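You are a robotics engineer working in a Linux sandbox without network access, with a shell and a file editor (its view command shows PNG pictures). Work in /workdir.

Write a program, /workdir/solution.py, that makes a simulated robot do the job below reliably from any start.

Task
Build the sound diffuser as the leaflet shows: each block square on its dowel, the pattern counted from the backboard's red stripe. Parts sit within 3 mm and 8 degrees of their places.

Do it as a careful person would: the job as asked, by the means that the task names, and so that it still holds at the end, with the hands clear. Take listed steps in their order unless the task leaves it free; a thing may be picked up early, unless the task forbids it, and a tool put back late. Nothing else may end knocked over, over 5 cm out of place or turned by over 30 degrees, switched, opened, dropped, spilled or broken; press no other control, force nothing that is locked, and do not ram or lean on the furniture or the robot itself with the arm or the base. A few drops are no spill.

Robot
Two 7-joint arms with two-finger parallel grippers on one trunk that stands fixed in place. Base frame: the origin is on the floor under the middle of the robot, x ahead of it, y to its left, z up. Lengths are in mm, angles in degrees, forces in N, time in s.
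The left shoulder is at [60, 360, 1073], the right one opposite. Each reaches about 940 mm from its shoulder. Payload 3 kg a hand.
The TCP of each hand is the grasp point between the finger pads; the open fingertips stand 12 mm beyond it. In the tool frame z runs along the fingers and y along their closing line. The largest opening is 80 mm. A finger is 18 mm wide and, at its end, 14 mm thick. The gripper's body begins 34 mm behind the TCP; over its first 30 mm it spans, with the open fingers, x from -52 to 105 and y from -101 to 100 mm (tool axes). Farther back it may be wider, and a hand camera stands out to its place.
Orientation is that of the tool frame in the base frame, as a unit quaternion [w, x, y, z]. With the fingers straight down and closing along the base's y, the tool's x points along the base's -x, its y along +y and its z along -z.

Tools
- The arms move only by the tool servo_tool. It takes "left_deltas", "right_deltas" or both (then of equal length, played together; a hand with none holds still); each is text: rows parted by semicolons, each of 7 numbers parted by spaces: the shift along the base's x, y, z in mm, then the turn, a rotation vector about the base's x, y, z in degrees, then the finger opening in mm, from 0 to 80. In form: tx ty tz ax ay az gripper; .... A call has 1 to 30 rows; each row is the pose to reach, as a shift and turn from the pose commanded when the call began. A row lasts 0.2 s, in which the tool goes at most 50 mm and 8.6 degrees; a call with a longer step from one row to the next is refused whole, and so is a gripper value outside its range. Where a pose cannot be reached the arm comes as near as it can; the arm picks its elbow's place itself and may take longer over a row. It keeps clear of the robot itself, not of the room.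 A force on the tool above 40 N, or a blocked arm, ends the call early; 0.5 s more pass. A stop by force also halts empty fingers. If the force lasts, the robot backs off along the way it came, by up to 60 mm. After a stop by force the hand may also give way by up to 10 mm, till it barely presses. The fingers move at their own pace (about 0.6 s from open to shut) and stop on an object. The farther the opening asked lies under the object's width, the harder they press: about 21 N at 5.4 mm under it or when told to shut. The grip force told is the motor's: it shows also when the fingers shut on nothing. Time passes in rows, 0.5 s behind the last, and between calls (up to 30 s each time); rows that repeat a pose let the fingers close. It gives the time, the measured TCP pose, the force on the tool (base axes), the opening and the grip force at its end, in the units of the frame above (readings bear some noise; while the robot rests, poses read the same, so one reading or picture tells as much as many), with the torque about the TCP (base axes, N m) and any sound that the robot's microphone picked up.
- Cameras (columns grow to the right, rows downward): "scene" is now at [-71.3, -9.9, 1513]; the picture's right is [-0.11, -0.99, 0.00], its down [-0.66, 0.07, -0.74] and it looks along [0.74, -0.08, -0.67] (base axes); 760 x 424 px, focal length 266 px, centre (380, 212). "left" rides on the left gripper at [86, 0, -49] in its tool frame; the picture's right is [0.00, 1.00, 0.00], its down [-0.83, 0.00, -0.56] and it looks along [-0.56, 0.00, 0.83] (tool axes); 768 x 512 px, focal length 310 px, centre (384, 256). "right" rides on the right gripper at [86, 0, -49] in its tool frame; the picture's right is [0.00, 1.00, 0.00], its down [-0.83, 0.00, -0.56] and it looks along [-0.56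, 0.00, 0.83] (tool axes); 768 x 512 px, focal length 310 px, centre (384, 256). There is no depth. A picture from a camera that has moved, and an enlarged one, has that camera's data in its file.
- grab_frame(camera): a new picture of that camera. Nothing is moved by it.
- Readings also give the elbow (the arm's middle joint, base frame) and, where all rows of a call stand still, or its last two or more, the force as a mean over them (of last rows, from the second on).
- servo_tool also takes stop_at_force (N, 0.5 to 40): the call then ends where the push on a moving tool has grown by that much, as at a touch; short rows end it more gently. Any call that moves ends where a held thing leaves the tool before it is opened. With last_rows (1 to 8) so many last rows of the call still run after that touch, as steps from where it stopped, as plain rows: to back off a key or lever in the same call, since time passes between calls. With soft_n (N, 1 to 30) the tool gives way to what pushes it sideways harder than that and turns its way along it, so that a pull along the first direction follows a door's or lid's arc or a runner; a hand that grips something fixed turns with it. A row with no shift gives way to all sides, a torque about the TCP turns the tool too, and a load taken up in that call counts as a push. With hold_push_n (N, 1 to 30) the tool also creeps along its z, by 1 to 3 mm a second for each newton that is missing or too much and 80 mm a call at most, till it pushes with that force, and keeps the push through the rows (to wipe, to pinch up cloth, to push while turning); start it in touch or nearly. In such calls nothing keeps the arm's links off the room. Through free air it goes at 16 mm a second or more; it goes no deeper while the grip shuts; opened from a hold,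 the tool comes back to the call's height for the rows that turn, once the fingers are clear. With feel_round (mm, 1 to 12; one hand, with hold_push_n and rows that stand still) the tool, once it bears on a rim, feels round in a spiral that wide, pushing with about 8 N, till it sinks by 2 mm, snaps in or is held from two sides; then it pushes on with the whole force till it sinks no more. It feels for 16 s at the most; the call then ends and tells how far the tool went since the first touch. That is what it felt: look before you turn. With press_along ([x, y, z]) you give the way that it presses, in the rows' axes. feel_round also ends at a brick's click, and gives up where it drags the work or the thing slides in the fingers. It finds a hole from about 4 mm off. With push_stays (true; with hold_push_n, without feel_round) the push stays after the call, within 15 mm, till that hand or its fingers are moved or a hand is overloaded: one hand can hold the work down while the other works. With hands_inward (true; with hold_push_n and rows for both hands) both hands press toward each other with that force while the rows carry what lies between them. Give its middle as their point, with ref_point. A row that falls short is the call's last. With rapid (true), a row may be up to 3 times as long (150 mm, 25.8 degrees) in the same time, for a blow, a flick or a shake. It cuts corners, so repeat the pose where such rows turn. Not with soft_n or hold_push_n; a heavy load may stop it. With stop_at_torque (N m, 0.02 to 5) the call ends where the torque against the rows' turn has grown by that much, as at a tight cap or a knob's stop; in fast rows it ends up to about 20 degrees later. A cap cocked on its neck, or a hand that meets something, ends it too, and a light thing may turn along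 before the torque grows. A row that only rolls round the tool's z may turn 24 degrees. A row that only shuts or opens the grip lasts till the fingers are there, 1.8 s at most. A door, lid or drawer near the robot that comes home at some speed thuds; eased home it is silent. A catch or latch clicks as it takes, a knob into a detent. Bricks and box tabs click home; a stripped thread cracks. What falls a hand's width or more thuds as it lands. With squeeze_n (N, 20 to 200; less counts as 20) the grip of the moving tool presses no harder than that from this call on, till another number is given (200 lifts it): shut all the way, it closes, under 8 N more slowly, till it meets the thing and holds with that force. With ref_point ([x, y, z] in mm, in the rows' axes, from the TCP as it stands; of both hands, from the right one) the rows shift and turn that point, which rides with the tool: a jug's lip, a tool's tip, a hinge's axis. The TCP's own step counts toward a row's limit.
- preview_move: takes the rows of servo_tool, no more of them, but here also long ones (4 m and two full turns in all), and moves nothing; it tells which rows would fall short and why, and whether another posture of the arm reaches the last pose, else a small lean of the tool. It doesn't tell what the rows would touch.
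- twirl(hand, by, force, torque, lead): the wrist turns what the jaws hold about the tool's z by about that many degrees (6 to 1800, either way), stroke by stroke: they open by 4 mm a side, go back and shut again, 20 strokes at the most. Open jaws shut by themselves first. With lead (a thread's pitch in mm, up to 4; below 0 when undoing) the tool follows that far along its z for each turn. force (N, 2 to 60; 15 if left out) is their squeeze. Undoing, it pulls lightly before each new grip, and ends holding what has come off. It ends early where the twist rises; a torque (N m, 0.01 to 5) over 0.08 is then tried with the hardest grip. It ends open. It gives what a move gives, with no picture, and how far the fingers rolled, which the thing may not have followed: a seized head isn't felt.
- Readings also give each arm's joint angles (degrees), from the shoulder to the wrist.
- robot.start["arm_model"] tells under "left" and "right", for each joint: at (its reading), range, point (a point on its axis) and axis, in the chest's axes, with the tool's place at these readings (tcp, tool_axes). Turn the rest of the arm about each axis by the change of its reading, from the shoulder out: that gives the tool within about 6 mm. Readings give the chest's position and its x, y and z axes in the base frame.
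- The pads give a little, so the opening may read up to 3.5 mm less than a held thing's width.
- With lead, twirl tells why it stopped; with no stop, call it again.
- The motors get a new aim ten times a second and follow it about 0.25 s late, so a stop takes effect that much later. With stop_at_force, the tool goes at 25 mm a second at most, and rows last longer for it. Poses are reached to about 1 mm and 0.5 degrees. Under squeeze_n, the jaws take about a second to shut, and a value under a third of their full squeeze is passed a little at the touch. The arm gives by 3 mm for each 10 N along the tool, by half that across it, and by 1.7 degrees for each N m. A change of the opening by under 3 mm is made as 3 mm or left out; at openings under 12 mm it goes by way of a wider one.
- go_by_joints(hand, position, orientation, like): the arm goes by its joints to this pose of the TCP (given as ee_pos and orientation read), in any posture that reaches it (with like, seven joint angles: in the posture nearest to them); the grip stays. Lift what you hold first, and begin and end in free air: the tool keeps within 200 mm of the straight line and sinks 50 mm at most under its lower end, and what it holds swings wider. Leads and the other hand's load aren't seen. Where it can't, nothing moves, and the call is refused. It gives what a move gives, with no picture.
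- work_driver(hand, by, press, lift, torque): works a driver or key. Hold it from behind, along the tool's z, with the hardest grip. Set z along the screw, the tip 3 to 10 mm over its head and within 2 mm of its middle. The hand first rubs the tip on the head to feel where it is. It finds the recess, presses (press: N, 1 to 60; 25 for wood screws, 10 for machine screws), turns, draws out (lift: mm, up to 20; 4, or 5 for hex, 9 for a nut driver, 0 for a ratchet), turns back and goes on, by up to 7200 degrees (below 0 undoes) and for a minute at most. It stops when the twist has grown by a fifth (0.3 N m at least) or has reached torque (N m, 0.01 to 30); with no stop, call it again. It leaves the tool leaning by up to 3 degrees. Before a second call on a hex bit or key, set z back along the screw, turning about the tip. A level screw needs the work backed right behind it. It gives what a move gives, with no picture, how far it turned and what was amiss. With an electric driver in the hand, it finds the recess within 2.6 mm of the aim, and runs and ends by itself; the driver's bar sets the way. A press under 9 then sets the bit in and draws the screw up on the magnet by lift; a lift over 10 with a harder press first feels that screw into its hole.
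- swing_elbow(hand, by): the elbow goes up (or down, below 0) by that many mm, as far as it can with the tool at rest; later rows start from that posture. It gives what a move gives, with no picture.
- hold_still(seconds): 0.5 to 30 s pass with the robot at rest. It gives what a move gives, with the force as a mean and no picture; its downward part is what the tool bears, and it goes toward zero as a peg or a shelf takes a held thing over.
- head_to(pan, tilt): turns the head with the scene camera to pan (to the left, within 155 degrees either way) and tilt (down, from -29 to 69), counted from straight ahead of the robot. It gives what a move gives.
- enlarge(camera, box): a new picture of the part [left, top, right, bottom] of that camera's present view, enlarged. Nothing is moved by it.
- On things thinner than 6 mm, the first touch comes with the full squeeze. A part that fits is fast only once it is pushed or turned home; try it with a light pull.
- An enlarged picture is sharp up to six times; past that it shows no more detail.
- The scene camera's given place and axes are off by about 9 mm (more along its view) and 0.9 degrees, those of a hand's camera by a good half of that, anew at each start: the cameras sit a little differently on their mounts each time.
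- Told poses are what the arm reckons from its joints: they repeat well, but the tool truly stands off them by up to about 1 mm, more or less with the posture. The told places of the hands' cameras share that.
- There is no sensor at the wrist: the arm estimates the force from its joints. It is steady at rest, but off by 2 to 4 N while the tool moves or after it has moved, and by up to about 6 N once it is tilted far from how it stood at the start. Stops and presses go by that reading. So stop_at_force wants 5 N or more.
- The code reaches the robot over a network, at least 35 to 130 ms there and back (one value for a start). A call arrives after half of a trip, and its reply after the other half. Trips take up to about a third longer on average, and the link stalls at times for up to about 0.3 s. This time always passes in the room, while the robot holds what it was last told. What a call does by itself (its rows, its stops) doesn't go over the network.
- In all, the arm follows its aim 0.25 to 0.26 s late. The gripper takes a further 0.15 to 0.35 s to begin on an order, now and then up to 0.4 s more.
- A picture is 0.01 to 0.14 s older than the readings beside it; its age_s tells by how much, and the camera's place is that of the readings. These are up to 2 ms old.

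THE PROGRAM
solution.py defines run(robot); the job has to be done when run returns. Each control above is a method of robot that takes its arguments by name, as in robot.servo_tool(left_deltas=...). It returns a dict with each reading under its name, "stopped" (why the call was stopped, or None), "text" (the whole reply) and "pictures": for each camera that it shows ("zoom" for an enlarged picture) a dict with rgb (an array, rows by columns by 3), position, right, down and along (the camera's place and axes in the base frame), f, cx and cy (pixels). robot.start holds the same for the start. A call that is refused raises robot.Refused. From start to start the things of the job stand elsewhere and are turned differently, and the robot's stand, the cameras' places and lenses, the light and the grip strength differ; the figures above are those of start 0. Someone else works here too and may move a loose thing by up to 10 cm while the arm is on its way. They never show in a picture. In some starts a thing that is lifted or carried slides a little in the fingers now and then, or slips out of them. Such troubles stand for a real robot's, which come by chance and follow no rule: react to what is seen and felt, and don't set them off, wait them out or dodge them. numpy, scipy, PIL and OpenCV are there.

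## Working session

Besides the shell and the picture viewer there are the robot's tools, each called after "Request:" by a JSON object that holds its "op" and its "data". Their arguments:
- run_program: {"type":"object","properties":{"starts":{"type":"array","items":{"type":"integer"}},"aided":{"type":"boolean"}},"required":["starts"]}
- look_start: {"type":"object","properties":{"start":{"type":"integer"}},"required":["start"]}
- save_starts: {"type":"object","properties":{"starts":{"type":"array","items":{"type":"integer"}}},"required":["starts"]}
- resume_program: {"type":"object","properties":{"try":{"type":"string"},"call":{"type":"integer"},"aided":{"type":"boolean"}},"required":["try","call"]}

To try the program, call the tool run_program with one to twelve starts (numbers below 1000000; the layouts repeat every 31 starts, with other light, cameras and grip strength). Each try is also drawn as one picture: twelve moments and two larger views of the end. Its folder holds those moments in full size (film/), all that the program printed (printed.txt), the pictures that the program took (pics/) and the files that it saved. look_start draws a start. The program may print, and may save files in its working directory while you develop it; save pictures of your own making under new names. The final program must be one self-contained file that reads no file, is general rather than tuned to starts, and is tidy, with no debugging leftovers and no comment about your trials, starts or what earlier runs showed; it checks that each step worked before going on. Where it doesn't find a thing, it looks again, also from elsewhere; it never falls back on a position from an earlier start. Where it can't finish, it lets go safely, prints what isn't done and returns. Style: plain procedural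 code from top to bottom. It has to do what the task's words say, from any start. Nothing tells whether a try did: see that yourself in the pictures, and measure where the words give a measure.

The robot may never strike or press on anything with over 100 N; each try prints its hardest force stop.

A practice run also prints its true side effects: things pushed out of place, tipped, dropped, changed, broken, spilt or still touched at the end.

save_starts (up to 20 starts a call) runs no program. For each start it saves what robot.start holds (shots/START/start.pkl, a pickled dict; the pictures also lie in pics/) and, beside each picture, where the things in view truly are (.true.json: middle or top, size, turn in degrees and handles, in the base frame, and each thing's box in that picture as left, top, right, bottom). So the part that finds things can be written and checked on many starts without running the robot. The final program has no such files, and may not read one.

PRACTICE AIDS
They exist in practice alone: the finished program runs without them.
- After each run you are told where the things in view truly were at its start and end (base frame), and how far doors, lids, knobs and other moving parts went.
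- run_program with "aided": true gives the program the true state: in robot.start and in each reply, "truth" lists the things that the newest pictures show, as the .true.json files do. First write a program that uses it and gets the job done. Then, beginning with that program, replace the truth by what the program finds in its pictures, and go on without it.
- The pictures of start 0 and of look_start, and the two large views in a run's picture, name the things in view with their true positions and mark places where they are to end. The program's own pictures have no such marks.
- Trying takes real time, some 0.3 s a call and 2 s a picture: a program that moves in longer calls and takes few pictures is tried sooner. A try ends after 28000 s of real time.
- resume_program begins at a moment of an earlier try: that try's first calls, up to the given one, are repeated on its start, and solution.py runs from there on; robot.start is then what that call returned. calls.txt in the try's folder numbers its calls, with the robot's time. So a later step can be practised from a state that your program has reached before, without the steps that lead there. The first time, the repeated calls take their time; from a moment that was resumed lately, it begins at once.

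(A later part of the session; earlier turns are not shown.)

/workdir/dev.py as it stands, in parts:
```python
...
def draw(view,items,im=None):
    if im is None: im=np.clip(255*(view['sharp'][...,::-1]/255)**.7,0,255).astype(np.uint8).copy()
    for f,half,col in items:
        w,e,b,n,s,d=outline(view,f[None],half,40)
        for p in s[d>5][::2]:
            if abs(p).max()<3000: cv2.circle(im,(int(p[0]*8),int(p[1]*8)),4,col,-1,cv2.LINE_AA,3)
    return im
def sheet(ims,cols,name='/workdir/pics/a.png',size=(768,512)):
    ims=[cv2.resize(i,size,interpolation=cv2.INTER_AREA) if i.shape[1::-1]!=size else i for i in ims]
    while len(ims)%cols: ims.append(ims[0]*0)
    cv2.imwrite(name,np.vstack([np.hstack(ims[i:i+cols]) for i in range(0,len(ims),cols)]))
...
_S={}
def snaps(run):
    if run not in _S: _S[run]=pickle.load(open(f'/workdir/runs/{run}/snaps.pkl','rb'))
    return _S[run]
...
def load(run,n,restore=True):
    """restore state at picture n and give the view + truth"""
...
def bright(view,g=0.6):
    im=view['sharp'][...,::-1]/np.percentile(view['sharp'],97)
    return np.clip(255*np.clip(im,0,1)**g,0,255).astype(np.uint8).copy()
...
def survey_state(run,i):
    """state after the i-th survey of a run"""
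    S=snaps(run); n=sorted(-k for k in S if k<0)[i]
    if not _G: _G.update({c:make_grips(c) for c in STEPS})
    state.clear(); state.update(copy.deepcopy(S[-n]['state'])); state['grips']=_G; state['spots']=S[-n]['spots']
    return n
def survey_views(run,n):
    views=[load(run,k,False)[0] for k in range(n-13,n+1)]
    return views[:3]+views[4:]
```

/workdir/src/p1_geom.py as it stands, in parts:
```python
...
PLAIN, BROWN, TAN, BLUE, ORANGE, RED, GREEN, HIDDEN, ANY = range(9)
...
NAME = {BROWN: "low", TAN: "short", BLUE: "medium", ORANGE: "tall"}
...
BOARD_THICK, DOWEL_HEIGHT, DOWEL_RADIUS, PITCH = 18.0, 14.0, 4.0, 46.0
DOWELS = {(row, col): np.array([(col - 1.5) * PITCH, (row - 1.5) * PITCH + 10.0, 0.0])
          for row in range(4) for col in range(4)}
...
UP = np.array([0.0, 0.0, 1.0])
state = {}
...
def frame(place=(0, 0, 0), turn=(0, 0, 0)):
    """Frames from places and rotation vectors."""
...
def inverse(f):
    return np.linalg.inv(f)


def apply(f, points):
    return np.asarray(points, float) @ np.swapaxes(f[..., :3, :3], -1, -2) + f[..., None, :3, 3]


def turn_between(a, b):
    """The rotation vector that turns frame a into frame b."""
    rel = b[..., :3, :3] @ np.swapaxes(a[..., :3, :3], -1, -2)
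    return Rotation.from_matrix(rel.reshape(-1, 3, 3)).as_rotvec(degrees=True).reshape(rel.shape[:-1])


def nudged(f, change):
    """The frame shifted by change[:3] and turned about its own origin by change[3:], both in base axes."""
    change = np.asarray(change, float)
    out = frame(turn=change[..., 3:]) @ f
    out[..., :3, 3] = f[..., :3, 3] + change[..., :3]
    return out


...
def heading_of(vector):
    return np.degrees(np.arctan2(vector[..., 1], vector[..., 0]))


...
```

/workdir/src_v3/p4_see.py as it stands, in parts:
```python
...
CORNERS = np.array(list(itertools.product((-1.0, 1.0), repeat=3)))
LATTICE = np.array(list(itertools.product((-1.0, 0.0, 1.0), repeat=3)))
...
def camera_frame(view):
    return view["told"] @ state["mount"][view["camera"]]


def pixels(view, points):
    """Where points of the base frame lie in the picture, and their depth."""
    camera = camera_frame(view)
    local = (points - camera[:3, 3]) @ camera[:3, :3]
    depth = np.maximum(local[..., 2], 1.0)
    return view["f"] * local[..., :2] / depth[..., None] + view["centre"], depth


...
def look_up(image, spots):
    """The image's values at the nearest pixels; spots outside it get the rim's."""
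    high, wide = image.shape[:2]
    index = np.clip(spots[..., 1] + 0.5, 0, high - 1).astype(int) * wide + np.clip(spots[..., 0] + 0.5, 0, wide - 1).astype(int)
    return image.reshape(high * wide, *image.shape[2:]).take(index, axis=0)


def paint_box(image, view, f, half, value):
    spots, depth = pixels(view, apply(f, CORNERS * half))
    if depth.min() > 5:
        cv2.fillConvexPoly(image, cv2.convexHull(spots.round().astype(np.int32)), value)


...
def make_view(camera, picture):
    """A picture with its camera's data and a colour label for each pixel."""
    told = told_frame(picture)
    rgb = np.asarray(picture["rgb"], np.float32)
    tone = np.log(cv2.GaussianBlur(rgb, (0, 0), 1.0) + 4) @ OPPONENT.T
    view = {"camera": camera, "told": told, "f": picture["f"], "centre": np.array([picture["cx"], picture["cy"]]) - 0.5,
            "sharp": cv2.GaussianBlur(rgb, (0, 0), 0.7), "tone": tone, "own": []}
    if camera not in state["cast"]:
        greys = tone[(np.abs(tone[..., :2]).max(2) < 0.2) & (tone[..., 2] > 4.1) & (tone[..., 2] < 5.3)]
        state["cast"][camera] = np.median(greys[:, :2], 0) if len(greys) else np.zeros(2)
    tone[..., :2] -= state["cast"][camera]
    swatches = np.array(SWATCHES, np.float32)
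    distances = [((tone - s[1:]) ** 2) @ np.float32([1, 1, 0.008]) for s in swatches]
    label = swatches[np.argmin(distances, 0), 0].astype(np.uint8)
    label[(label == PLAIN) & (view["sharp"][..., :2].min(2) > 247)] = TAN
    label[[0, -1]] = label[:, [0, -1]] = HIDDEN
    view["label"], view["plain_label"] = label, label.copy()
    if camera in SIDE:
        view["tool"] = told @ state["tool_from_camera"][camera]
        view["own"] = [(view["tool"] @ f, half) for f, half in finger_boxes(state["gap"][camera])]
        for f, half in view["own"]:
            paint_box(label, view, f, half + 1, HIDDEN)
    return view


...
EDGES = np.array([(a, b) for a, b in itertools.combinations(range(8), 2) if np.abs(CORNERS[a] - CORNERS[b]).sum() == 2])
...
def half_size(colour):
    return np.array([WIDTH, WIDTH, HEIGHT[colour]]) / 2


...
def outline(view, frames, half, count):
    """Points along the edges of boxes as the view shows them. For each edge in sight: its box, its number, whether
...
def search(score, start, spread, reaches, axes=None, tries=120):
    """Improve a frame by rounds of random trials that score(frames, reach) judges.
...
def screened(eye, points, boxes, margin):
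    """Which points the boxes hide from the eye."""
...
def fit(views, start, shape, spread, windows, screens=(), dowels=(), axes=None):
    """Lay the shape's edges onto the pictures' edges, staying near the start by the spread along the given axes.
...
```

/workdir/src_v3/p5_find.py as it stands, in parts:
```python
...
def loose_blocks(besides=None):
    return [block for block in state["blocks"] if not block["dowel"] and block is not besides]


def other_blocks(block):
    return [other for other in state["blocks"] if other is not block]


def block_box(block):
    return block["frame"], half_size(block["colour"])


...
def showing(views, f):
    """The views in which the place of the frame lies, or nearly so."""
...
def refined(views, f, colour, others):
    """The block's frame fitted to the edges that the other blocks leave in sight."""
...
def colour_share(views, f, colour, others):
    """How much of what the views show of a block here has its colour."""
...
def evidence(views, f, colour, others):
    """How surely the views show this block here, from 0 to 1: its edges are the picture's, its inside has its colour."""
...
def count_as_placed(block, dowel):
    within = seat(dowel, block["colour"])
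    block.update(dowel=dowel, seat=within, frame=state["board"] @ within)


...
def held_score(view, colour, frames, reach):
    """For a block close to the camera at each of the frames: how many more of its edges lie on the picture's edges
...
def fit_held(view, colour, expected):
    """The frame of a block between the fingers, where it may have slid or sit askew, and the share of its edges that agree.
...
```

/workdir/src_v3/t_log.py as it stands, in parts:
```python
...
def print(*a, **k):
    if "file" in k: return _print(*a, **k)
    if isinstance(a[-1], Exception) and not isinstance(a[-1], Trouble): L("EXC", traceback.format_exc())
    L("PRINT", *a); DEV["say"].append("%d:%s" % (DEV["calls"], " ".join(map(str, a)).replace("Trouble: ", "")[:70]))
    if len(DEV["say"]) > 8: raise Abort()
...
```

```bash
cd /workdir; export OMP_NUM_THREADS=1 OPENBLAS_NUM_THREADS=1; cat > t1.py <<'E'
from dev import *
run='018_start186'
for n in (90,95,98,114):
    v,T=load(run,n); B=[t for t in T if 'backboard' in t['name']][0]
    Bf=frame(B['centre'],UP*B['yaw'])
    print(n,'board est',state['board'][:3,3],heading_of(state['board'][:3,0]).round(2),'true',B['centre'],B['yaw'])
    for t in T:
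        if 'block' in t['name']:
            p=apply(inverse(state['board']),[t['centre']])[0]
            if abs(p[:2]).max()<110:
                d=min(DOWELS,key=lambda d:np.linalg.norm(DOWELS[d][:2]-p[:2])); print('   ',t['name'][:5],d,(p-DOWELS[d]).round(1),round((t['yaw']-heading_of(state['board'][:3,0])+45)%90-45,1),t['tilt'])
ims=[]
for n in (95,98):
    v,T=load(run,n); im=bright(v,0.5); 
    ims.append(im)
sheet(ims,2)
E
python t1.py
```

```text
90 board est [777.18 -28.48 758.36] -81.26 true [778.0, -29.0, 756.0] -81.0
    low b (3, 3) [ 0.2 -0.8 14.6] 0.3 0
    low b (2, 0) [ 1.7 -0.6 14.6] 15.3 0
    low b (1, 1) [ 1.3 -0.  14.6] 0.3 0
    low b (0, 2) [ 0.9  0.5 14.6] 0.3 0
    short (1, 3) [ 0.5  1.1 26.6] 0.3 0
    short (0, 0) [ 1.8  0.3 26.6] 0.3 0
    short (3, 1) [ 0.3  0.2 26.6] 0.3 0
    short (2, 2) [ 0.9  0.6 26.6] 0.3 0
    mediu (3, 2) [  1.    1.1 102.6] 0.3 0
95 board est [778.38 -29.16 758.09] -81.11 true [778.0, -29.0, 756.0] -81.0
    low b (3, 3) [-0.4 -2.1 14.9] 0.1 0
    low b (2, 0) [ 0.9 -1.5 14.9] 15.1 0
    low b (1, 1) [ 0.4 -1.1 14.9] 0.1 0
    low b (0, 2) [-0.1 -0.6 14.9] 0.1 0
    short (1, 3) [-0.4 -0.2 26.9] 0.1 0
    short (0, 0) [ 0.8 -0.6 26.9] 0.1 0
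    short (3, 1) [-0.4 -0.8 26.9] 0.1 0
    short (2, 2) [ 0.1 -0.6 26.9] 0.1 0
    mediu (3, 2) [ 0.2 -1.  39.9] 0.1 0
    mediu (2, 1) [ -0.5  -1.4 128.9] 0.1 1
98 board est [778.32 -29.04 757.72] -81.13 true [778.0, -29.0, 756.0] -81.0
    low b (3, 3) [-0.3 -2.  15.3] 0.1 0
    low b (2, 0) [ 1.  -1.5 15.3] 15.1 0
    low b (1, 1) [ 0.5 -1.  15.3] 0.1 0
    low b (0, 2) [ 0.1 -0.6 15.3] 0.1 0
    short (1, 3) [-0.2 -0.1 27.3] 0.1 0
    short (0, 0) [ 1.  -0.5 27.3] 0.1 0
    short (3, 1) [-0.3 -0.8 27.3] 0.1 0
    short (2, 2) [ 0.2 -0.5 27.3] 0.1 0
    mediu (3, 2) [ 0.3 -1.  40.3] 0.1 0
    mediu (2, 1) [  0.6  -1.5 128.3] 0.1 1
114 board est [778.21 -28.94 758.29] -81.2 true [778.0, -29.0, 756.0] -81.0
    low b (3, 3) [-0.3 -1.8 14.7] 0.2 0
    low b (2, 0) [ 0.1 -1.3 14.7] 15.2 0
    low b (1, 1) [ 0.7 -1.  14.7] 0.2 0
    low b (0, 2) [ 0.2 -0.5 14.7] 0.2 0
    short (1, 3) [-0.1  0.1 26.7] 0.2 0
    short (0, 0) [ 1.2 -0.5 26.7] 0.2 0
    short (3, 1) [-0.2 -0.7 26.7] 0.2 0
    short (2, 2) [ 0.3 -0.4 26.7] 0.2 0
    mediu (3, 2) [ 0.3 -0.9 39.7] 0.2 0
```

View /workdir/pics/a.png

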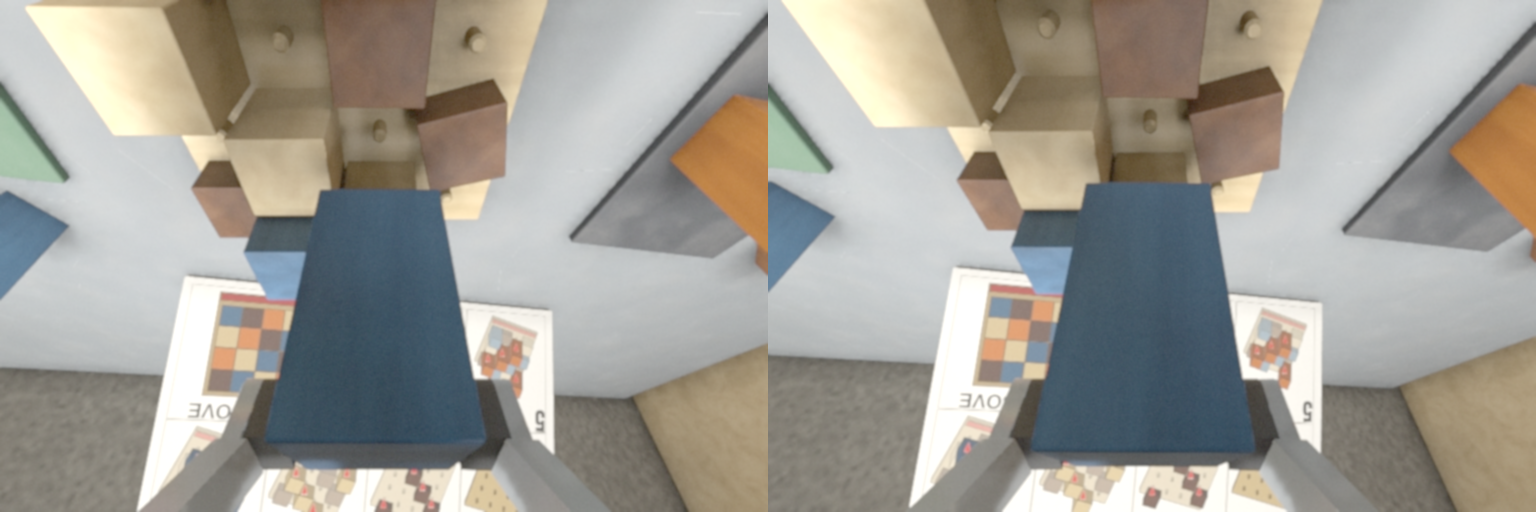

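```bash
cd /workdir; export OMP_NUM_THREADS=1 OPENBLAS_NUM_THREADS=1; grep -n "^ 213" -A36 runs/018_start186/log.txt | cut -c1-160 | grep -v "stop:"; cat t_held.py; cat > t1.py <<'E'
from dev import *
run='018_start186'
ims=[]
for n in (67,68,69,70):
    v,T=load(run,n); im=bright(v,0.6); l=state['load']
    exp=v['tool']@inverse(l['grip']); f,s=fit_held(v,l['block']['colour'],exp)
    ims.append(draw(v,[(exp,half_size(TAN),(0,255,0)),(f,half_size(TAN),(0,0,255))],im))
    print(n,[ (t['centre'],t['yaw']) for t in T if t['name'].startswith('low') and abs(t['centre'][0]-799)<10])
sheet(ims,2)
E
python t1.py
```

```text
104: 213  433.8   seated True [722.1 -61.2 774. ] err [-0.9 -0.2  1. ] dyaw -0.1 tilt 0
105: 213  433.8 MOVE short right [582. -89. 769.] -> (3, 1) lean 37 37 skew 0 cost 16  1s grip [-0.   0.  13.5] z 1.0 1.0 sure 9.4
106- 214  438.0   travel right [ 0.2 -0.6 -0.3] dq [-20   2  24  -1 -14   6   8]
107- 215  438.0   pic 64 evidence 0.78 err [0.1 1.5 1.3] dyaw 0.1 tilt 0
108- 217  440.5   pic 65 evidence 0.80 err [0.6 1.4 1.4] dyaw 0.3 tilt 0
109- 220  445.9   gap 43.7 16.8
110- 221  450.6   travel right [-0.8  0.6  1.4] dq [-19   5  34  -4 -46  11  17]
111- 222  450.6   pic 66 held 0.84 shift [-0.8 -0.1  0.2] turn [ 0.1 -0.1  0.4] err [-0.3  0.3  0.6] dyaw 0.5 tilt 0
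112- 222  450.6   pic 66 board 0.93 shift [-0.4  0.8 -0.9] turn -0.21
113- 224  452.4   pic 67 held 0.75 shift [9.9 0.2 7.5] turn [ 0.  -3.7 -0.7] err [12.4  1.5  1.1] dyaw 0.9 tilt 0
114- 224  452.4   pic 67 board 0.89 shift [-0.  -0.4 -0.1] turn 0.16
116- 227  457.6   lower [ 0.1  0.3 18.5] [ 0.3 -0.2  0.1] step 3.0
117- 228  459.8   press [ 0.3  0.5 14.5] none
118- 229  470.6   feel [ 6.8 -0.1  3.9] stopped in row 8 (right hand): it sank and bears again, or is held from two sides; the commanded pose is now the measure
119- 229  470.6   home False [ 6.8 -0.1  3.9]
120- 231  472.2   pic 68 held 0.74 shift [ 1.7  1.7 -0.2] turn [-3.9  1.2 -3.4] err [12.3  0.5  2.2] dyaw 1.0 tilt 8
121- 231  472.2   pic 68 board 0.78 shift [-0.5 -0.1  0.2] turn 0.26
123- 233  475.6   lower [ 0.8  0.3 10.9] [ 0.4 -0.2  0.1] step None
124- 233  475.6   home False [ 0.8  0.3 29.9]
125- 235  476.6   pic 69 held 0.46 shift [5.4 0.2 3.3] turn [-0.2  3.2 -0.1] err [19.   1.3  2.8] dyaw 0.9 tilt 7
126- 235  476.6   pic 69 board 0.86 shift [ 0.1 -0.1  0.1] turn 0.03
128- 237  480.2   lower [ 0.9 -1.   9.2] [ 0.2 -0.2 -0.1] step None
129- 237  480.2   home False [ 0.9 -1.  28.2]
130- 239  481.2   pic 70 held 0.85 shift [-16.4  -2.1 -11.6] turn [ 4.4 -1.6  4. ] err [-0.1  0.6  0.5] dyaw -0.4 tilt 6
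131- 239  481.2   pic 70 board 0.92 shift [0.6 0.7 0.1] turn -0.42
133- 242  486.9   lower [-0.3 -0.1 15.6] [-0.1  0.3 -0. ] step 3.0
134- 243  489.2   press [ 0.  -0.1 11.4] none
135- 244  492.0   feel [-0.9 -0.8 -0.4] stopped in row 8 (right hand): it sank and bears again, or is held from two sides; the commanded pose is now the measure
136- 244  492.0   home True [-0.9 -0.8 -0.4]
137- 249  497.0   seated True [851.2   6.1 785.8] err [-0.8  0.1  0.8] dyaw 0.7 tilt 0
138- 249  497.0 MOVE short right [ 704. -261.  777.] -> (2, 2) lean 15 15 skew 0 cost 3  1s grip [ 0.   0.  13.5] z 1.0 1.0 sure 9.3
139- 251  506.0   travel right [-0.  -0.5 -0.5] dq [-10   0   9   0 -11   1   8]
140- 252  506.0   pic 72 evidence 0.86 err [-0.2  0.4  1.7] dyaw -0.2 tilt 0
141- 254  508.2   pic 73 evidence 0.84 err [0.3 0.5 1.2] dyaw -0.1 tilt 0
import dev
from dev import *
import re
from multiprocessing import Pool
def go(run):
    L=open(f'runs/{run}/log.txt').readlines(); out=[]; rnd=np.random.default_rng(1); k=0
    for l in L:
        if ' MOVE ' in l: k=0
        m=re.search(r'pic (\d+) held',l)
        if not m: continue
        k+=1; n=int(m[1]); e=[float(x) for x in re.findall(r'-?\d+\.\d*',l.split('shift')[1])]
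        if k==2 and max(map(abs,e[:9]))<3: continue
        v,T=load(run,n); ld=state['load']; c=ld['block']['colour']; tool=v['tool']; ex=tool@inverse(ld['grip'])
        t=min([t for t in T if t['name'].startswith(NAME[c])],key=lambda t:np.linalg.norm(ex[:3,3]-t['centre']))
        if np.linalg.norm(ex[:3,3]-t['centre'])>50: continue
        res=[]
        for p in range(2):
            ch=np.zeros(6) if p==0 else np.array([rnd.uniform(-8,8),0,rnd.uniform(-14,14),0,rnd.uniform(-15,15),0])
            f,sh=fit_held(v,c,tool@frame(ch[:3],ch[3:])@inverse(tool)@ex)
            tilt=np.degrees(np.arccos(min(1,abs(f[2,2])))); res+=[np.abs(f[:3,3]-t['centre']).max(),abs(tilt-min(t['tilt'],180-t['tilt'])),sh]
        out.append((run,n,c,*res))
    return out
if __name__=='__main__':
    runs=[os.path.basename(r) for a in sys.argv[1:] for r in sorted(glob.glob('runs/%s*'%a))]
    t=time.time()
    with Pool(2) as p: R=sum(p.map(go,runs,1),[])
    a=np.array([r[3:] for r in R]); bad0=(a[:,0]>4.5)|(a[:,1]>3); bad1=(a[:,3]>4.5)|(a[:,4]>3)
    print(len(R),'bad',bad0.sum(),'perturbed bad',bad1.sum(),'share of good: min',np.sort(a[~bad0,2])[:6],'%.0fs'%(time.time()-t))
    for r,b0,b1 in zip(R,bad0,bad1):
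        if b0 or b1: print('%s %d c%d | e%.0f t%.0f s%.2f | e%.0f t%.0f s%.2f'%(r[0][4:],*r[1:]))
67 [([799.0, 43.0, 773.0], -81.0)]
68 [([800.0, 43.0, 773.0], -66.0)]
69 [([799.0, 43.0, 773.0], -66.0)]
70 [([799.0, 43.0, 773.0], -66.0)]
```

View /workdir/pics/a.png

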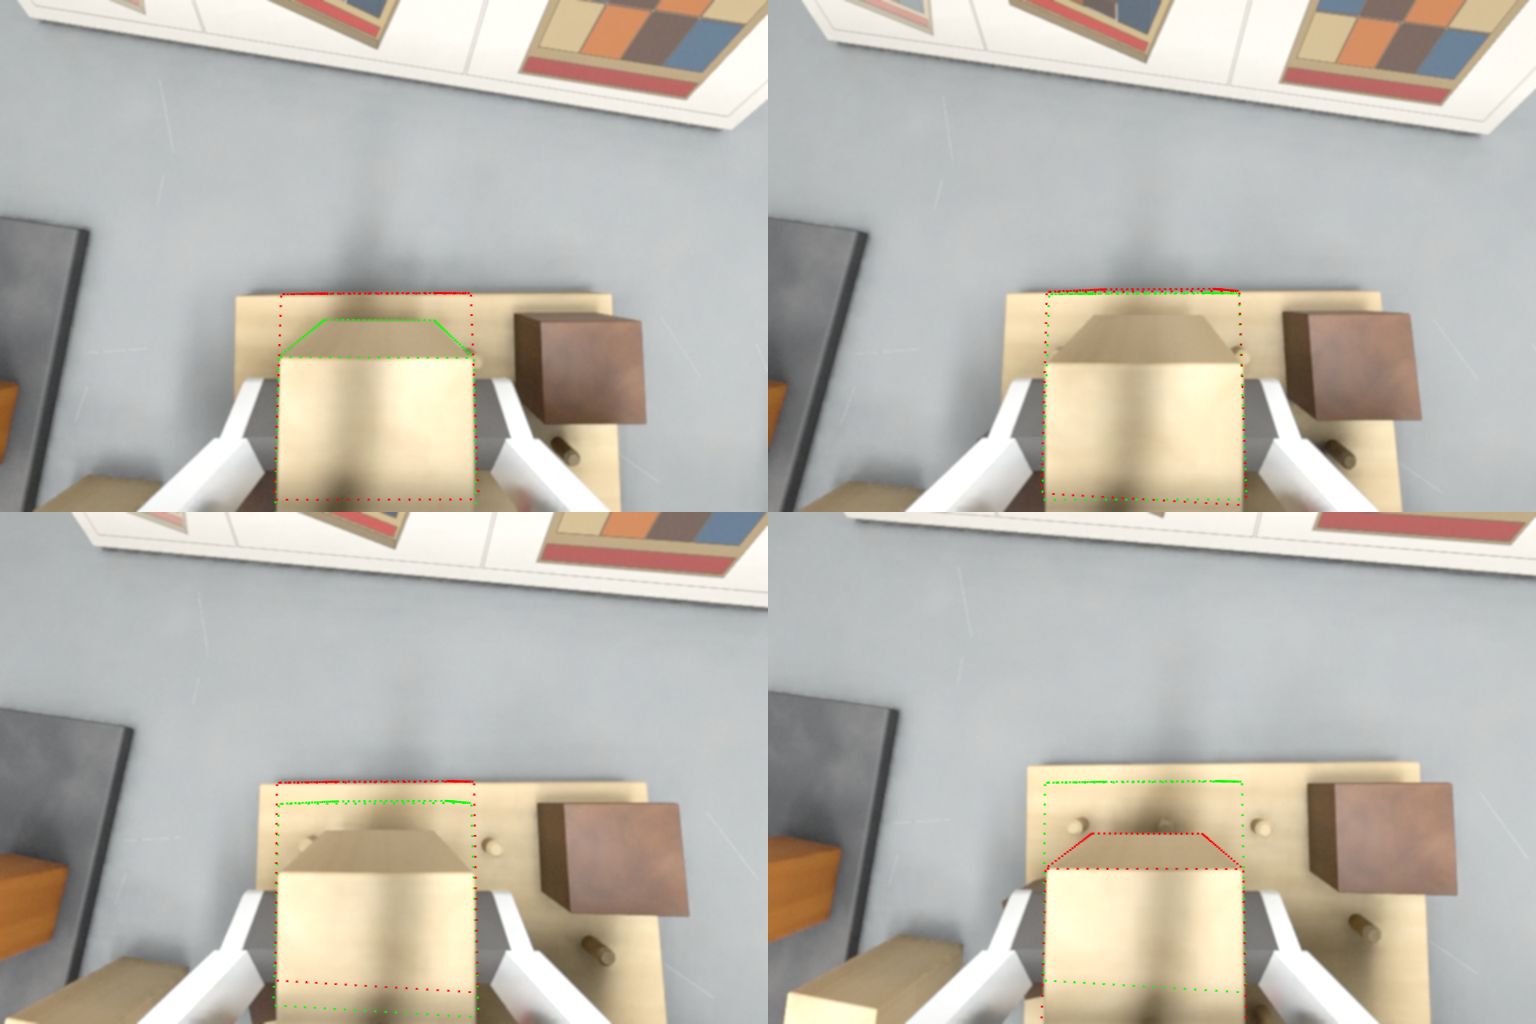

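```bash
cd /workdir; export OMP_NUM_THREADS=1 OPENBLAS_NUM_THREADS=1; cat > t_held2.py <<'E'
import dev
from dev import *
import re
from multiprocessing import Pool
def edge_map(view,sig,thr):
    tone=cv2.GaussianBlur(view['tone'],(0,0),sig)*np.float32([1.4,1.4,1])
    dx,dy=(np.int16(np.clip(1000*cv2.Sobel(tone,cv2.CV_32F,a,b)/8,-30000,30000)) for a,b in ((1,0),(0,1)))
    return cv2.Canny(dx,dy,thr*0.6,thr,L2gradient=True)>0
def stray(view,edges,f,half):
    inside=np.zeros(view['label'].shape,np.uint8); paint_box(inside,view,f,half,1)
    cv2.polylines(inside,list(outline(view,f[None],half,40)[4].round().astype(np.int32)),False,0,14)
    return [(e&(inside>0)).sum() for e in edges]
def cands(view,colour,expected,edges):
    view = dict(view, own=[], label=view["plain_label"])
    tool, shape, random = view["tool"], [(np.eye(4), half_size(colour), ANY)], np.random.default_rng(0)
    out=[]
    for r,(twist, doubt) in enumerate(((0.7, 0.0), (7.0, 0.5))):
        spread = np.array((4, 1, 4, twist, 4, twist))
        changes = random.normal(size=(8000, 6)) * spread * (1, 0.3, 1.3, 0.6, 2, 0.6) * random.choice((0.5, 1, 2), (8000, 1))
        trials = tool @ frame(changes[:, :3], changes[:, 3:]) @ inverse(tool) @ expected
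        starts = [expected, *trials[np.argsort(-held_score(view, colour, trials, 1.5))[:8]]]
        fits = [fit([view], start, shape, spread, (2.5, 1.5, 1), axes=tool) for start in starts]
        hs=held_score(view, colour, np.array([f for f, _ in fits]), 0.8)
        for i,(f,s) in enumerate(fits): out.append((f,[r,i==0,s,hs[i],np.linalg.norm(f[:3,3]-expected[:3,3]),np.linalg.norm(turn_between(f,expected)),*stray(view,edges,f,half_size(colour))]))
    return out
def go(run):
    L=open(f'runs/{run}/log.txt').readlines(); out=[]; rnd=np.random.default_rng(1); k=0; prev_bad=False
    for l in L:
        if ' MOVE ' in l: k=0; prev_bad=False
        m=re.search(r'pic (\d+) held',l)
        if not m: continue
        k+=1; n=int(m[1]); e=[float(x) for x in re.findall(r'-?\d+\.\d*',l.split('shift')[1])]
        v,T=load(run,n); ld=state['load']; c=ld['block']['colour']
        if k==2 and c!=TAN and max(map(abs,e[:9]))<3: continue
        tool=v['tool']; ex=tool@inverse(ld['grip'])
        t=min([t for t in T if t['name'].startswith(NAME[c])],key=lambda t:np.linalg.norm(ex[:3,3]-t['centre']))
        if np.linalg.norm(ex[:3,3]-t['centre'])>50: continue
        edges=[edge_map(v,s,th) for s,th in ((1.2,15),(1.2,25),(1.2,40),(2,12),(2,20))]
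        for p in range(2):
            ch=np.zeros(6) if p==0 else np.array([rnd.uniform(-8,8),0,rnd.uniform(-14,14),0,rnd.uniform(-15,15),0])
            C=cands(v,c,tool@frame(ch[:3],ch[3:])@inverse(tool)@ex,edges)
            rows=[[np.abs(f[:3,3]-t['centre']).max(),abs(np.degrees(np.arccos(min(1,abs(f[2,2]))))-min(t['tilt'],180-t['tilt'])),*x] for f,x in C]
            out.append((run,n,c,p,np.array(rows,float)))
    dev._S.clear()
    return out
if __name__=='__main__':
    runs=[os.path.basename(r) for a in sys.argv[1:] for r in sorted(glob.glob('runs/%s*'%a))]
    t=time.time()
    with Pool(2) as p: R=sum(p.map(go,runs,1),[])
    pickle.dump(R,open('held_cands.pkl','wb')); print(len(R),time.time()-t)
E
python t_held2.py 016 017 018
```

```text
1674 337.169180393219
```

```bash
cd /workdir; cat > t_sel.py <<'E'
import pickle,numpy as np
R=pickle.load(open('held_cands.pkl','rb'))
# cols: err, tilterr, round, is_exp, share, hs, dist, ang, stray0..4
def pick(a,w,k,ws,wd,bonus=0.2):
    sc=a[:,5]+bonus*a[:,3]-0.5*a[:,2]-w*a[:,8+k]/120+ws*a[:,4]-wd*np.minimum(a[:,6],10)
    i=sc[:9].argmax()
    if a[i,4]<=0.8: i=sc.argmax()
    return a[i]
def ev(show=False,**k):
    bad=[0,0]; 
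    for run,n,c,p,a in R:
        r=pick(a,**k); b=r[0]>4.5 or r[1]>3; bad[p]+=b
        if b and show: print(run,n,c,p,r[:8].round(2),r[8:],'possible',((a[:,0]<4.5)&(a[:,1]<3)).any())
    return bad
if __name__=='__main__':
    print('now',ev(True,w=0,k=0,ws=0,wd=0))
    for k in range(5):
        print(k,[ev(w=w,k=k,ws=0,wd=0) for w in (0.15,0.3,0.6,1)])
    for ws in (1,2,4): print('ws',ws,[ev(w=w,k=1,ws=ws,wd=0) for w in (0,0.3,0.6)])
    g=np.array([a[a[:,0].argmin(),8:] for *_,p,a in R if p==0]); print('stray of good',np.percentile(g,[50,90,99],axis=0))
E
python t_sel.py
```

```text
016_start137 78 2 1 [1.28 4.85 0.   0.   0.6  2.64 5.72 5.55] [9031. 4265.  447. 4665.  706.] possible False
016_start139 108 3 0 [ 3.35  4.06  0.    0.    0.66  1.39 23.65  5.17] [14294. 13228.  7513. 10679.  7047.] possible True
016_start139 108 3 1 [41.38  5.09  0.    0.    0.61  0.45  6.24 10.41] [11473. 10149.  7306.  8088.  6218.] possible False
016_start141 41 1 0 [1.01 3.79 0.   0.   0.54 2.8  8.48 6.47] [42. 33. 17. 26. 12.] possible True
016_start141 41 1 1 [0.96 3.64 0.   0.   0.63 2.81 9.02 5.48] [36. 27. 10. 22.  8.] possible True
016_start150 28 1 1 [0.62 4.93 0.   0.   0.84 2.77 5.04 3.19] [1356.  156.   15. 1000.  184.] possible True
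016_start150 29 1 0 [1.2  4.74 0.   0.   0.9  2.93 1.11 4.44] [1248.  315.    0.  944.  228.] possible True
016_start150 29 1 1 [ 1.13  4.64  0.    0.    0.88  2.87 10.04  3.36] [1244.  313.    0.  944.  228.] possible True
017_start175 145 3 1 [ 2.14  3.29  0.    0.    0.88  2.12 10.38  7.27] [138.   0.   0. 236.   0.] possible True
017_start175 185 3 0 [ 3.68 13.11  0.    0.    0.68  1.37 27.69 13.14] [4856. 1433.  337. 2172.  774.] possible False
017_start175 185 3 1 [41.61 12.8   0.    0.    0.39  0.19  5.6  17.21] [7486. 3486. 1928. 4165. 2424.] possible False
017_start175 186 3 0 [2.79 6.86 0.   1.   0.83 2.1  2.   6.3 ] [5123. 1699.  276. 2599.  925.] possible True
017_start175 186 3 1 [ 2.55  5.11  0.    0.    0.85  2.23  6.6  14.59] [5125. 1697.  275. 2601.  924.] possible True
017_start178 116 3 1 [ 0.76  4.34  0.    0.    0.57  1.   30.74  6.14] [5609. 3543. 1662. 2969. 1650.] possible True
017_start180 51 2 1 [12.83  0.56  0.    0.    0.63  1.99  4.63  1.61] [1696. 1083.  689. 1645. 1156.] possible True
017_start184 45 1 0 [1.47 4.25 0.   0.   0.88 3.07 1.64 5.43] [656.  53.   0. 584.  71.] possible True
017_start184 45 1 1 [1.46 4.22 0.   0.   0.88 3.06 9.18 2.08] [656.  53.   0. 584.  71.] possible True
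018_start186 66 2 1 [ 6.6  11.82  0.    0.    0.46  1.69  6.21  2.75] [1823.  737.  396. 1795.  690.] possible False
018_start186 67 2 0 [12.35  3.84  0.    0.    0.75  2.31 12.45  3.75] [1815.  760.  488. 1836.  810.] possible True
018_start186 67 2 1 [12.54  3.38  0.    0.    0.74  2.34  2.75  4.47] [1795.  759.  489. 1818.  794.] possible False
018_start186 68 2 0 [12.35  3.05  1.    0.    0.74  1.83  2.41  5.29] [1503.  614.  428. 1731.  786.] possible False
018_start186 69 2 0 [19.02  3.57  0.    0.    0.46  1.73  6.37  3.25] [1539.  620.  470. 1533.  711.] possible False
018_start186 70 2 1 [25.38  0.77  1.    0.    0.65  1.77  3.42  9.87] [2048. 1030.  622. 2052. 1023.] possible False
018_start187 66 2 1 [ 2.5  12.3   0.    0.    0.65  2.26  3.02 26.48] [3619.  486.    7. 1177.    9.] possible True
018_start188 28 1 1 [2.87 3.62 0.   0.   0.8  2.28 6.34 5.06] [4675. 4364. 2625. 3467. 2413.] possible True
018_start191 50 2 1 [11.58  5.23  0.    0.    0.54  1.77  5.47  4.  ] [2333. 1429.  770. 2223. 1517.] possible False
018_start194 28 4 0 [25.91  0.38  0.    1.    0.91  3.14  0.68  0.15] [9400. 8378. 5177. 6360. 4722.] possible False
018_start194 28 4 1 [25.9   0.39  0.    0.    0.91  3.21  7.1   1.65] [9403. 8378. 5170. 6359. 4721.] possible False
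018_start212 29 1 0 [2.16 5.99 0.   0.   0.88 3.05 1.26 6.18] [897.  27.   0. 942. 147.] possible True
018_start212 29 1 1 [ 2.07  6.    0.    0.    0.88  3.05 10.4   5.04] [897.  27.   0. 942. 147.] possible True
018_start216 57 2 1 [ 8.6  11.8   0.    1.    0.54  1.5   0.83  0.47] [1988. 1234.  755. 1859. 1305.] possible False
018_start243 45 1 0 [0.82 5.17 0.   0.   0.82 2.66 2.28 5.42] [1754.  467.   21. 1183.  321.] possible True
018_start243 45 1 1 [0.98 4.95 0.   0.   0.75 2.65 4.67 3.68] [1768.  481.   21. 1183.  321.] possible True
now [np.int64(12), np.int64(21)]
0 [[np.int64(23), np.int64(117)], [np.int64(28), np.int64(253)], [np.int64(36), np.int64(377)], [np.int64(42), np.int64(440)]]
1 [[np.int64(22), np.int64(89)], [np.int64(25), np.int64(187)], [np.int64(31), np.int64(283)], [np.int64(37), np.int64(331)]]
2 [[np.int64(19), np.int64(66)], [np.int64(21), np.int64(116)], [np.int64(24), np.int64(177)], [np.int64(28), np.int64(220)]]
3 [[np.int64(20), np.int64(68)], [np.int64(25), np.int64(136)], [np.int64(32), np.int64(254)], [np.int64(38), np.int64(337)]]
4 [[np.int64(17), np.int64(55)], [np.int64(21), np.int64(98)], [np.int64(25), np.int64(162)], [np.int64(29), np.int64(222)]]
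ws 1 [[np.int64(12), np.int64(20)], [np.int64(23), np.int64(163)], [np.int64(30), np.int64(270)]]
ws 2 [[np.int64(13), np.int64(20)], [np.int64(24), np.int64(147)], [np.int64(30), np.int64(258)]]
ws 4 [[np.int64(12), np.int64(20)], [np.int64(20), np.int64(123)], [np.int64(26), np.int64(224)]]
stray of good [[ 4790.    2167.     538.    2303.     959.  ]
 [12012.4  10062.2   6620.4   7885.6   5626.8 ]
 [20570.72 19800.6  18854.32 15383.48 14619.8 ]]
```

```bash
cd /workdir; cat > t_sel2.py <<'E'
from t_sel import *
np.set_printoptions(suppress=True,linewidth=170)
for thr in (0.7,0.75,0.8,0.85):
    n=[0,0]; bad=[0,0]; L=[]
    for run,k,c,p,a in R:
        if a[0,4]>thr:
            n[p]+=1; b=a[0,0]>4.5 or a[0,1]>3; old=pick(a,0,0,0,0); ob=old[0]>4.5 or old[1]>3
            if b and not ob: bad[p]+=1; L.append((run,k,c,p,a[0,:8].round(2),old[:8].round(2)))
    print(thr,n,bad)
    if thr==0.8:
        for l in L[:12]: print(*l)
for run,k,c,p,a in R:
    if (run,k,p) in (('018_start186',67,0),('017_start180',51,1)): print(a[:9,:8].round(2))
E
python t_sel2.py
```

```text
0.7 [817, 119] [3, 80]
0.75 [814, 59] [2, 25]
0.8 [803, 34] [1, 4]
016_start149 133 4 1 [7.77 7.53 0.   1.   0.81 1.79 9.01 2.12] [2.07 0.72 0.   0.   0.88 2.4  6.57 8.91]
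017_start181 108 4 1 [12.01  1.36  0.    1.    0.8   0.83  1.7   0.75] [ 1.52  0.43  0.    0.    0.85  2.39 12.81  0.86]
017_start185 83 3 1 [10.89  0.78  0.    1.    0.85  0.76  0.9   0.31] [ 1.25  0.44  0.    0.    0.83  2.4  12.21  0.89]
018_start194 137 4 1 [9.22 6.57 0.   1.   0.8  0.41 0.58 0.12] [ 1.35  0.21  0.    0.    0.84  1.8  13.13  6.62]
018_start243 184 4 0 [11.61  0.21  0.    1.    0.81  0.41  1.17  0.05] [ 0.82  0.29  0.    0.    0.88  2.4  12.67  0.24]
0.85 [755, 27] [0, 1]
[[ 9.73  0.83  0.    1.    0.56  0.5   1.91  1.89]
 [12.86  0.88  0.    0.    0.65  1.96  4.66  1.69]
 [ 9.56  6.54  0.    0.    0.6   1.16  1.42  7.62]
 [12.84  1.13  0.    0.    0.6   1.9   4.7   1.82]
 [12.83  0.56  0.    0.    0.63  1.99  4.63  1.61]
 [12.86  0.39  0.    0.    0.49  1.44  5.3   1.45]
 [12.83  0.56  0.    0.    0.6   1.95  4.63  1.58]
 [11.82  1.95  0.    0.    0.51  1.65  3.71  0.97]
 [12.87  0.97  0.    0.    0.6   1.65  4.66  1.75]]
[[ 1.14  0.58  0.    1.    0.78  1.95  0.21  0.38]
 [12.35  3.84  0.    0.    0.75  2.31 12.45  3.75]
 [ 6.2  10.4   0.    0.    0.54  1.62  6.31 10.51]
 [ 6.27 10.24  0.    0.    0.53  1.63  6.32 10.37]
 [ 6.25 10.28  0.    0.    0.57  1.6   6.32 10.41]
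 [ 6.25 10.28  0.    0.    0.58  1.59  6.3  10.41]
 [ 6.27 10.27  0.    0.    0.54  1.6   6.33 10.4 ]
 [ 6.19 10.33  0.    0.    0.54  1.73  6.22 10.49]
 [12.28  4.03  0.    0.    0.75  2.3  12.46  3.88]]
```

```bash
cd /workdir; export OMP_NUM_THREADS=1 OPENBLAS_NUM_THREADS=1; cat > t_seat.py <<'E'
import dev
from dev import *
from multiprocessing import Pool
def go(run):
    out=[]; S=snaps(run)
    for i,n in enumerate(sorted(-k for k in S if k<0)):
        if i==0: continue
        survey_state(run,i); st=dict(state); views=survey_views(run,n)
        blocks=[b for b in state['blocks'] if 'seat' in b]
        for b in blocks:
            f,c,o=b['frame'],b['colour'],other_blocks(b)
            screens, points = [block_box(x) for x in o], apply(f, LATTICE * (half_size(c) - 4)); cnt=np.zeros(9,int)
            for view in showing(views, f):
                labels = look_up(view["label"], pixels(view, points)[0])[~screened(camera_frame(view)[:3, 3], points, screens, 1)]
                cnt+=np.bincount(labels,minlength=9)
            out.append((run,n,c,b['dowel'],colour_share(views,f,c,o),evidence(views,f,c,o),cnt))
    dev._S.clear(); return out
if __name__=='__main__':
    runs=[os.path.basename(r) for a in sys.argv[1:] for r in sorted(glob.glob('runs/%s*'%a))]
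    with Pool(2) as p: R=sum(p.map(go,runs,1),[])
    print(len(R))
    for r in sorted(R,key=lambda r:r[4])[:14]: print(r[:4],'%.2f %.2f'%r[4:6],r[6])
E
python t_seat.py 018 017
```

```text
907
('017_start177', 128, 2, (0, 0)) 0.56 0.33 [ 0 38 51  0  3  0  0  0  0]
('018_start189', 122, 1, (1, 1)) 0.59 0.50 [15 21  0  0  0  0  0  0  0]
('017_start177', 128, 4, (1, 2)) 0.59 0.37 [ 0 11 42  0 76  0  0  3  0]
('017_start184', 128, 4, (1, 2)) 0.60 0.33 [ 0 21 18  0 58  0  0 46  0]
('017_start178', 138, 2, (2, 2)) 0.65 0.48 [ 0 30 60  0  3  0  0  6  0]
('018_start243', 141, 2, (1, 3)) 0.67 0.00 [0 0 0 0 0 0 0 2 0]
('018_start191', 122, 1, (1, 1)) 0.69 0.56 [11 25  0  0  0  0  0  0  0]
('017_start167', 116, 1, (1, 1)) 0.69 0.49 [10 23  0  0  0  0  0  0  0]
('018_start212', 179, 1, (0, 2)) 0.71 0.32 [ 9 62  0  0 16  0  0  0  0]
('017_start177', 128, 4, (2, 3)) 0.74 0.44 [  0  30  19   0 138   0   0  37   0]
('017_start176', 119, 4, (1, 2)) 0.74 0.57 [ 0 34  0  0 99  0  0 35  0]
('017_start165', 125, 1, (1, 1)) 0.74 0.49 [ 9 27  0  0  0  0  0  0  0]
('018_start243', 181, 4, (1, 2)) 0.74 0.54 [  0  22  13   0 103   0   0  57   0]
('018_start212', 141, 2, (1, 3)) 0.75 0.15 [0 0 1 0 0 0 0 1 0]
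```

```bash
cd /workdir; export OMP_NUM_THREADS=1 OPENBLAS_NUM_THREADS=1; cat > t1.py <<'E'
from dev import *
run='018_start212'
n=survey_state(run,-2); print(n)
for b in loose_blocks(): print(b['colour'],inverse(state['board']@b.get('seat',np.eye(4)))@b['frame'],'seat' in b)
views=survey_views(run,n)
b=loose_blocks()[0]; count_as_placed(b,(1,1)); f,c,o=b['frame'],b['colour'],other_blocks(b)
print(evidence(views,f,c,o),colour_share(views,f,c,o))
for ch in [(0, 0, up, 0, 0, turn) for up, turn in ((0, 0), (DOWEL_HEIGHT, 0), (0, 20), (0, -20), (0, 45))]:
    g=refined(views,nudged(f,ch),c,o); print(ch,evidence(views,g,c,o),g[:3,3]-f[:3,3],turn_between(f,g))
E
python t1.py
```

```text
164
1 [[ 0.98 -0.   -0.21  1.47]
 [ 0.    1.   -0.    0.79]
 [ 0.21 -0.    0.98 -0.48]
 [ 0.    0.    0.    1.  ]] True
0.45238095238095233 0.95
(0, 0, 0, 0, 0, 0) 0.6683046683046683 [ 1.42  0.8  -0.59] [  0.26 -11.02   0.12]
(0, 0, 14.0, 0, 0, 0) 0.16607594936708858 [ 0.35 -0.42 13.09] [-1.09  6.44 -1.59]
(0, 0, 0, 0, 0, 20) 0.33793103448275863 [-0.75  1.63  0.83] [ 3.28 -3.46 21.08]
(0, 0, 0, 0, 0, -20) 0.6106934001670844 [ 1.38 -0.43 -0.58] [ -4.98 -11.22  -0.99]
(0, 0, 0, 0, 0, 45) 0.3125 [-1.67  1.07 -1.6 ] [-3.13 -5.29 44.39]
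```

```bash
cd /workdir; export OMP_NUM_THREADS=1 OPENBLAS_NUM_THREADS=1; python - <<'E'
s=open('t_held2.py').read()
i=s.index('def edge_map'); j=s.index('def cands')
s=s[:i]+'''def edge_map(view,lo,hi):
    middle=int(view['centre'][0]); tone=np.median(view['tone'][:,middle-24:middle+24],1)
    near,far=(np.roll(tone,k,0)-np.roll(tone,-k,0) for k in (2,5))
    contrast,beyond=(np.sqrt(step**2@np.float32([2,2,1])) for step in (near,far-near))
    sharp=contrast-beyond
    rows=np.flatnonzero((sharp>lo)&(sharp>=np.max([np.roll(sharp,k) for k in range(-5,6)],0)))
    rows=rows[(rows>5)&(rows<len(tone)-6)]
    return rows,np.clip((sharp[rows]-lo)/(hi-lo),0,1)
def stray1(view,e,frames,half):
    mid=apply(frames,CORNERS[EDGES].mean(1)*half); mid=mid[:,np.argsort(np.abs(apply(inverse(view['tool']),mid[0])[:,1]))[:4]]
    off=pixels(view,mid)[0][...,1:]-e[0]
    return np.minimum(((off>0).any(1)&(off<0).any(1)&(np.abs(off)>8).all(1))@e[1],1.5)
def stray(view,edges,f,half): return [120*stray1(view,e,f[None],half)[0] for e in edges]
'''+s[j:]
s=s.replace("((1.2,15),(1.2,25),(1.2,40),(2,12),(2,20))","((0.02,0.06),(0.03,0.1),(0.05,0.1),(0.05,0.2),(0.1,0.2))")
s=s.replace("-held_score(view, colour, trials, 1.5))","-held_score(view, colour, trials, 1.5)+0.6*stray1(view,edges[2],trials,half_size(colour)))")
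open('t_held2.py','w').write(s)
E
cp held_cands.pkl held_cands0.pkl; python t_held2.py 016 017 018; python t_sel.py | tail -12
```

```text
1674 295.95447635650635
now [np.int64(9), np.int64(17)]
0 [[np.int64(9), np.int64(17)], [np.int64(10), np.int64(16)], [np.int64(9), np.int64(17)], [np.int64(9), np.int64(20)]]
1 [[np.int64(10), np.int64(16)], [np.int64(10), np.int64(17)], [np.int64(10), np.int64(18)], [np.int64(12), np.int64(20)]]
2 [[np.int64(9), np.int64(16)], [np.int64(10), np.int64(17)], [np.int64(10), np.int64(18)], [np.int64(12), np.int64(25)]]
3 [[np.int64(9), np.int64(17)], [np.int64(9), np.int64(16)], [np.int64(10), np.int64(16)], [np.int64(11), np.int64(20)]]
4 [[np.int64(9), np.int64(18)], [np.int64(9), np.int64(17)], [np.int64(9), np.int64(17)], [np.int64(10), np.int64(18)]]
ws 1 [[np.int64(9), np.int64(16)], [np.int64(10), np.int64(15)], [np.int64(10), np.int64(17)]]
ws 2 [[np.int64(10), np.int64(16)], [np.int64(10), np.int64(16)], [np.int64(11), np.int64(16)]]
ws 4 [[np.int64(9), np.int64(17)], [np.int64(9), np.int64(15)], [np.int64(10), np.int64(15)]]
stray of good [[180.          86.65906525  25.2707901    8.42359638   0.        ]
 [180.         180.         180.         127.8559967   63.78086472]
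 [180.         180.         180.         180.         175.35240967]]
```

```bash
cd /workdir; export OMP_NUM_THREADS=1 OPENBLAS_NUM_THREADS=1; cat > t_sel3.py <<'E'
from t_sel import *
import collections
np.set_printoptions(suppress=True,linewidth=170)
def big(RR,**k):
    out=[]
    for run,n,c,p,a in RR:
        r=pick(a,**k)
        if (r[0]>4.5 or r[1]>7) and (run,n)!=('018_start194',28): out.append('%s/%d/%d:e%.0f,t%.0f,s%.2f'%(run[-3:],n,p,r[0],r[1],r[4]))
    return out
R0=pickle.load(open('held_cands0.pkl','rb'))
for b in (0.2,0.4,0.5,0.6): print('old bonus',b,big(R0,w=0,k=0,ws=0,wd=0,bonus=b))
for w,k in ((0,2),(0.3,3),(0.6,3),(0.6,4)): print('new',w,k,big(R,w=w,k=k,ws=0,wd=0,bonus=0.4))
L=[(run,n,c) for run,n,c,p,a in R if p==0 and pick(a,0,0,0,0)[12]>100]; print(len(L),collections.Counter(c for *_,c in L),L[::len(L)//6][:6])
pickle.dump(L[::len(L)//6][:6],open('/tmp/L.pkl','wb'))
E
python t_sel3.py; cat > t1.py <<'E'
from dev import *
ims=[]
for run,n,c in pickle.load(open('/tmp/L.pkl','rb')):
    v,T=load(run,n); im=bright(v,0.6); l=state['load']
    exp=v['tool']@inverse(l['grip']); f,s=fit_held(v,c,exp)
    ims.append(draw(v,[(f,half_size(c),(0,0,255))],im))
sheet(ims,3,size=(480,320))
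E
python t1.py
```

```text
old bonus 0.2 ['139/108/1:e41,t5,s0.61', '175/185/0:e4,t13,s0.68', '175/185/1:e42,t13,s0.39', '180/51/1:e13,t1,s0.63', '186/66/1:e7,t12,s0.46', '186/67/0:e12,t4,s0.75', '186/67/1:e13,t3,s0.74', '186/68/0:e12,t3,s0.74', '186/69/0:e19,t4,s0.46', '186/70/1:e25,t1,s0.65', '187/66/1:e3,t12,s0.65', '191/50/1:e12,t5,s0.54', '216/57/1:e9,t12,s0.54']
old bonus 0.4 ['139/108/1:e34,t1,s0.57', '175/185/0:e4,t13,s0.68', '175/185/1:e42,t13,s0.39', '180/51/1:e13,t1,s0.63', '186/66/1:e7,t12,s0.46', '186/67/1:e13,t3,s0.74', '186/68/0:e12,t3,s0.74', '186/69/0:e19,t4,s0.46', '186/70/1:e25,t1,s0.65', '187/66/1:e3,t12,s0.65', '191/50/1:e12,t5,s0.54', '216/57/1:e9,t12,s0.54']
old bonus 0.5 ['139/108/1:e34,t1,s0.57', '175/185/0:e4,t13,s0.68', '175/185/1:e42,t13,s0.39', '180/51/1:e13,t1,s0.63', '186/66/1:e7,t12,s0.46', '186/67/1:e13,t3,s0.74', '186/68/0:e12,t3,s0.74', '186/69/0:e19,t4,s0.46', '186/70/1:e25,t1,s0.65', '187/66/1:e3,t12,s0.65', '191/50/1:e12,t5,s0.54', '216/57/1:e9,t12,s0.54']
old bonus 0.6 ['139/108/1:e34,t1,s0.57', '175/185/0:e4,t13,s0.68', '175/185/1:e42,t13,s0.39', '180/51/1:e13,t1,s0.63', '186/66/1:e7,t12,s0.46', '186/67/1:e13,t3,s0.74', '186/68/0:e12,t3,s0.74', '186/69/0:e19,t4,s0.46', '186/70/1:e25,t1,s0.65', '187/66/1:e3,t12,s0.65', '191/50/1:e12,t5,s0.54', '216/57/1:e9,t12,s0.54']
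new 0 2 ['139/108/1:e34,t1,s0.57', '175/185/0:e4,t13,s0.68', '175/185/1:e9,t17,s0.61', '186/67/1:e12,t4,s0.76', '187/66/1:e3,t12,s0.65']
new 0.3 3 ['139/108/1:e34,t1,s0.57', '175/185/0:e4,t13,s0.68', '175/185/1:e9,t17,s0.61', '186/70/1:e19,t12,s0.34', '187/66/1:e3,t12,s0.65']
new 0.6 3 ['139/108/1:e34,t1,s0.57', '175/185/0:e4,t13,s0.68', '175/185/1:e9,t17,s0.61', '186/70/1:e19,t12,s0.34', '187/66/1:e3,t12,s0.65']
new 0.6 4 ['139/108/1:e34,t1,s0.57', '175/185/0:e4,t13,s0.68', '175/185/1:e9,t17,s0.61', '186/70/1:e19,t12,s0.34', '187/66/1:e3,t12,s0.65']
59 Counter({2: 26, 4: 19, 1: 7, 3: 7}) [('016_start125', 86, 2), ('016_start132', 63, 2), ('016_start137', 78, 2), ('017_start165', 39, 4), ('017_start177', 71, 2), ('017_start185', 40, 1)]
```

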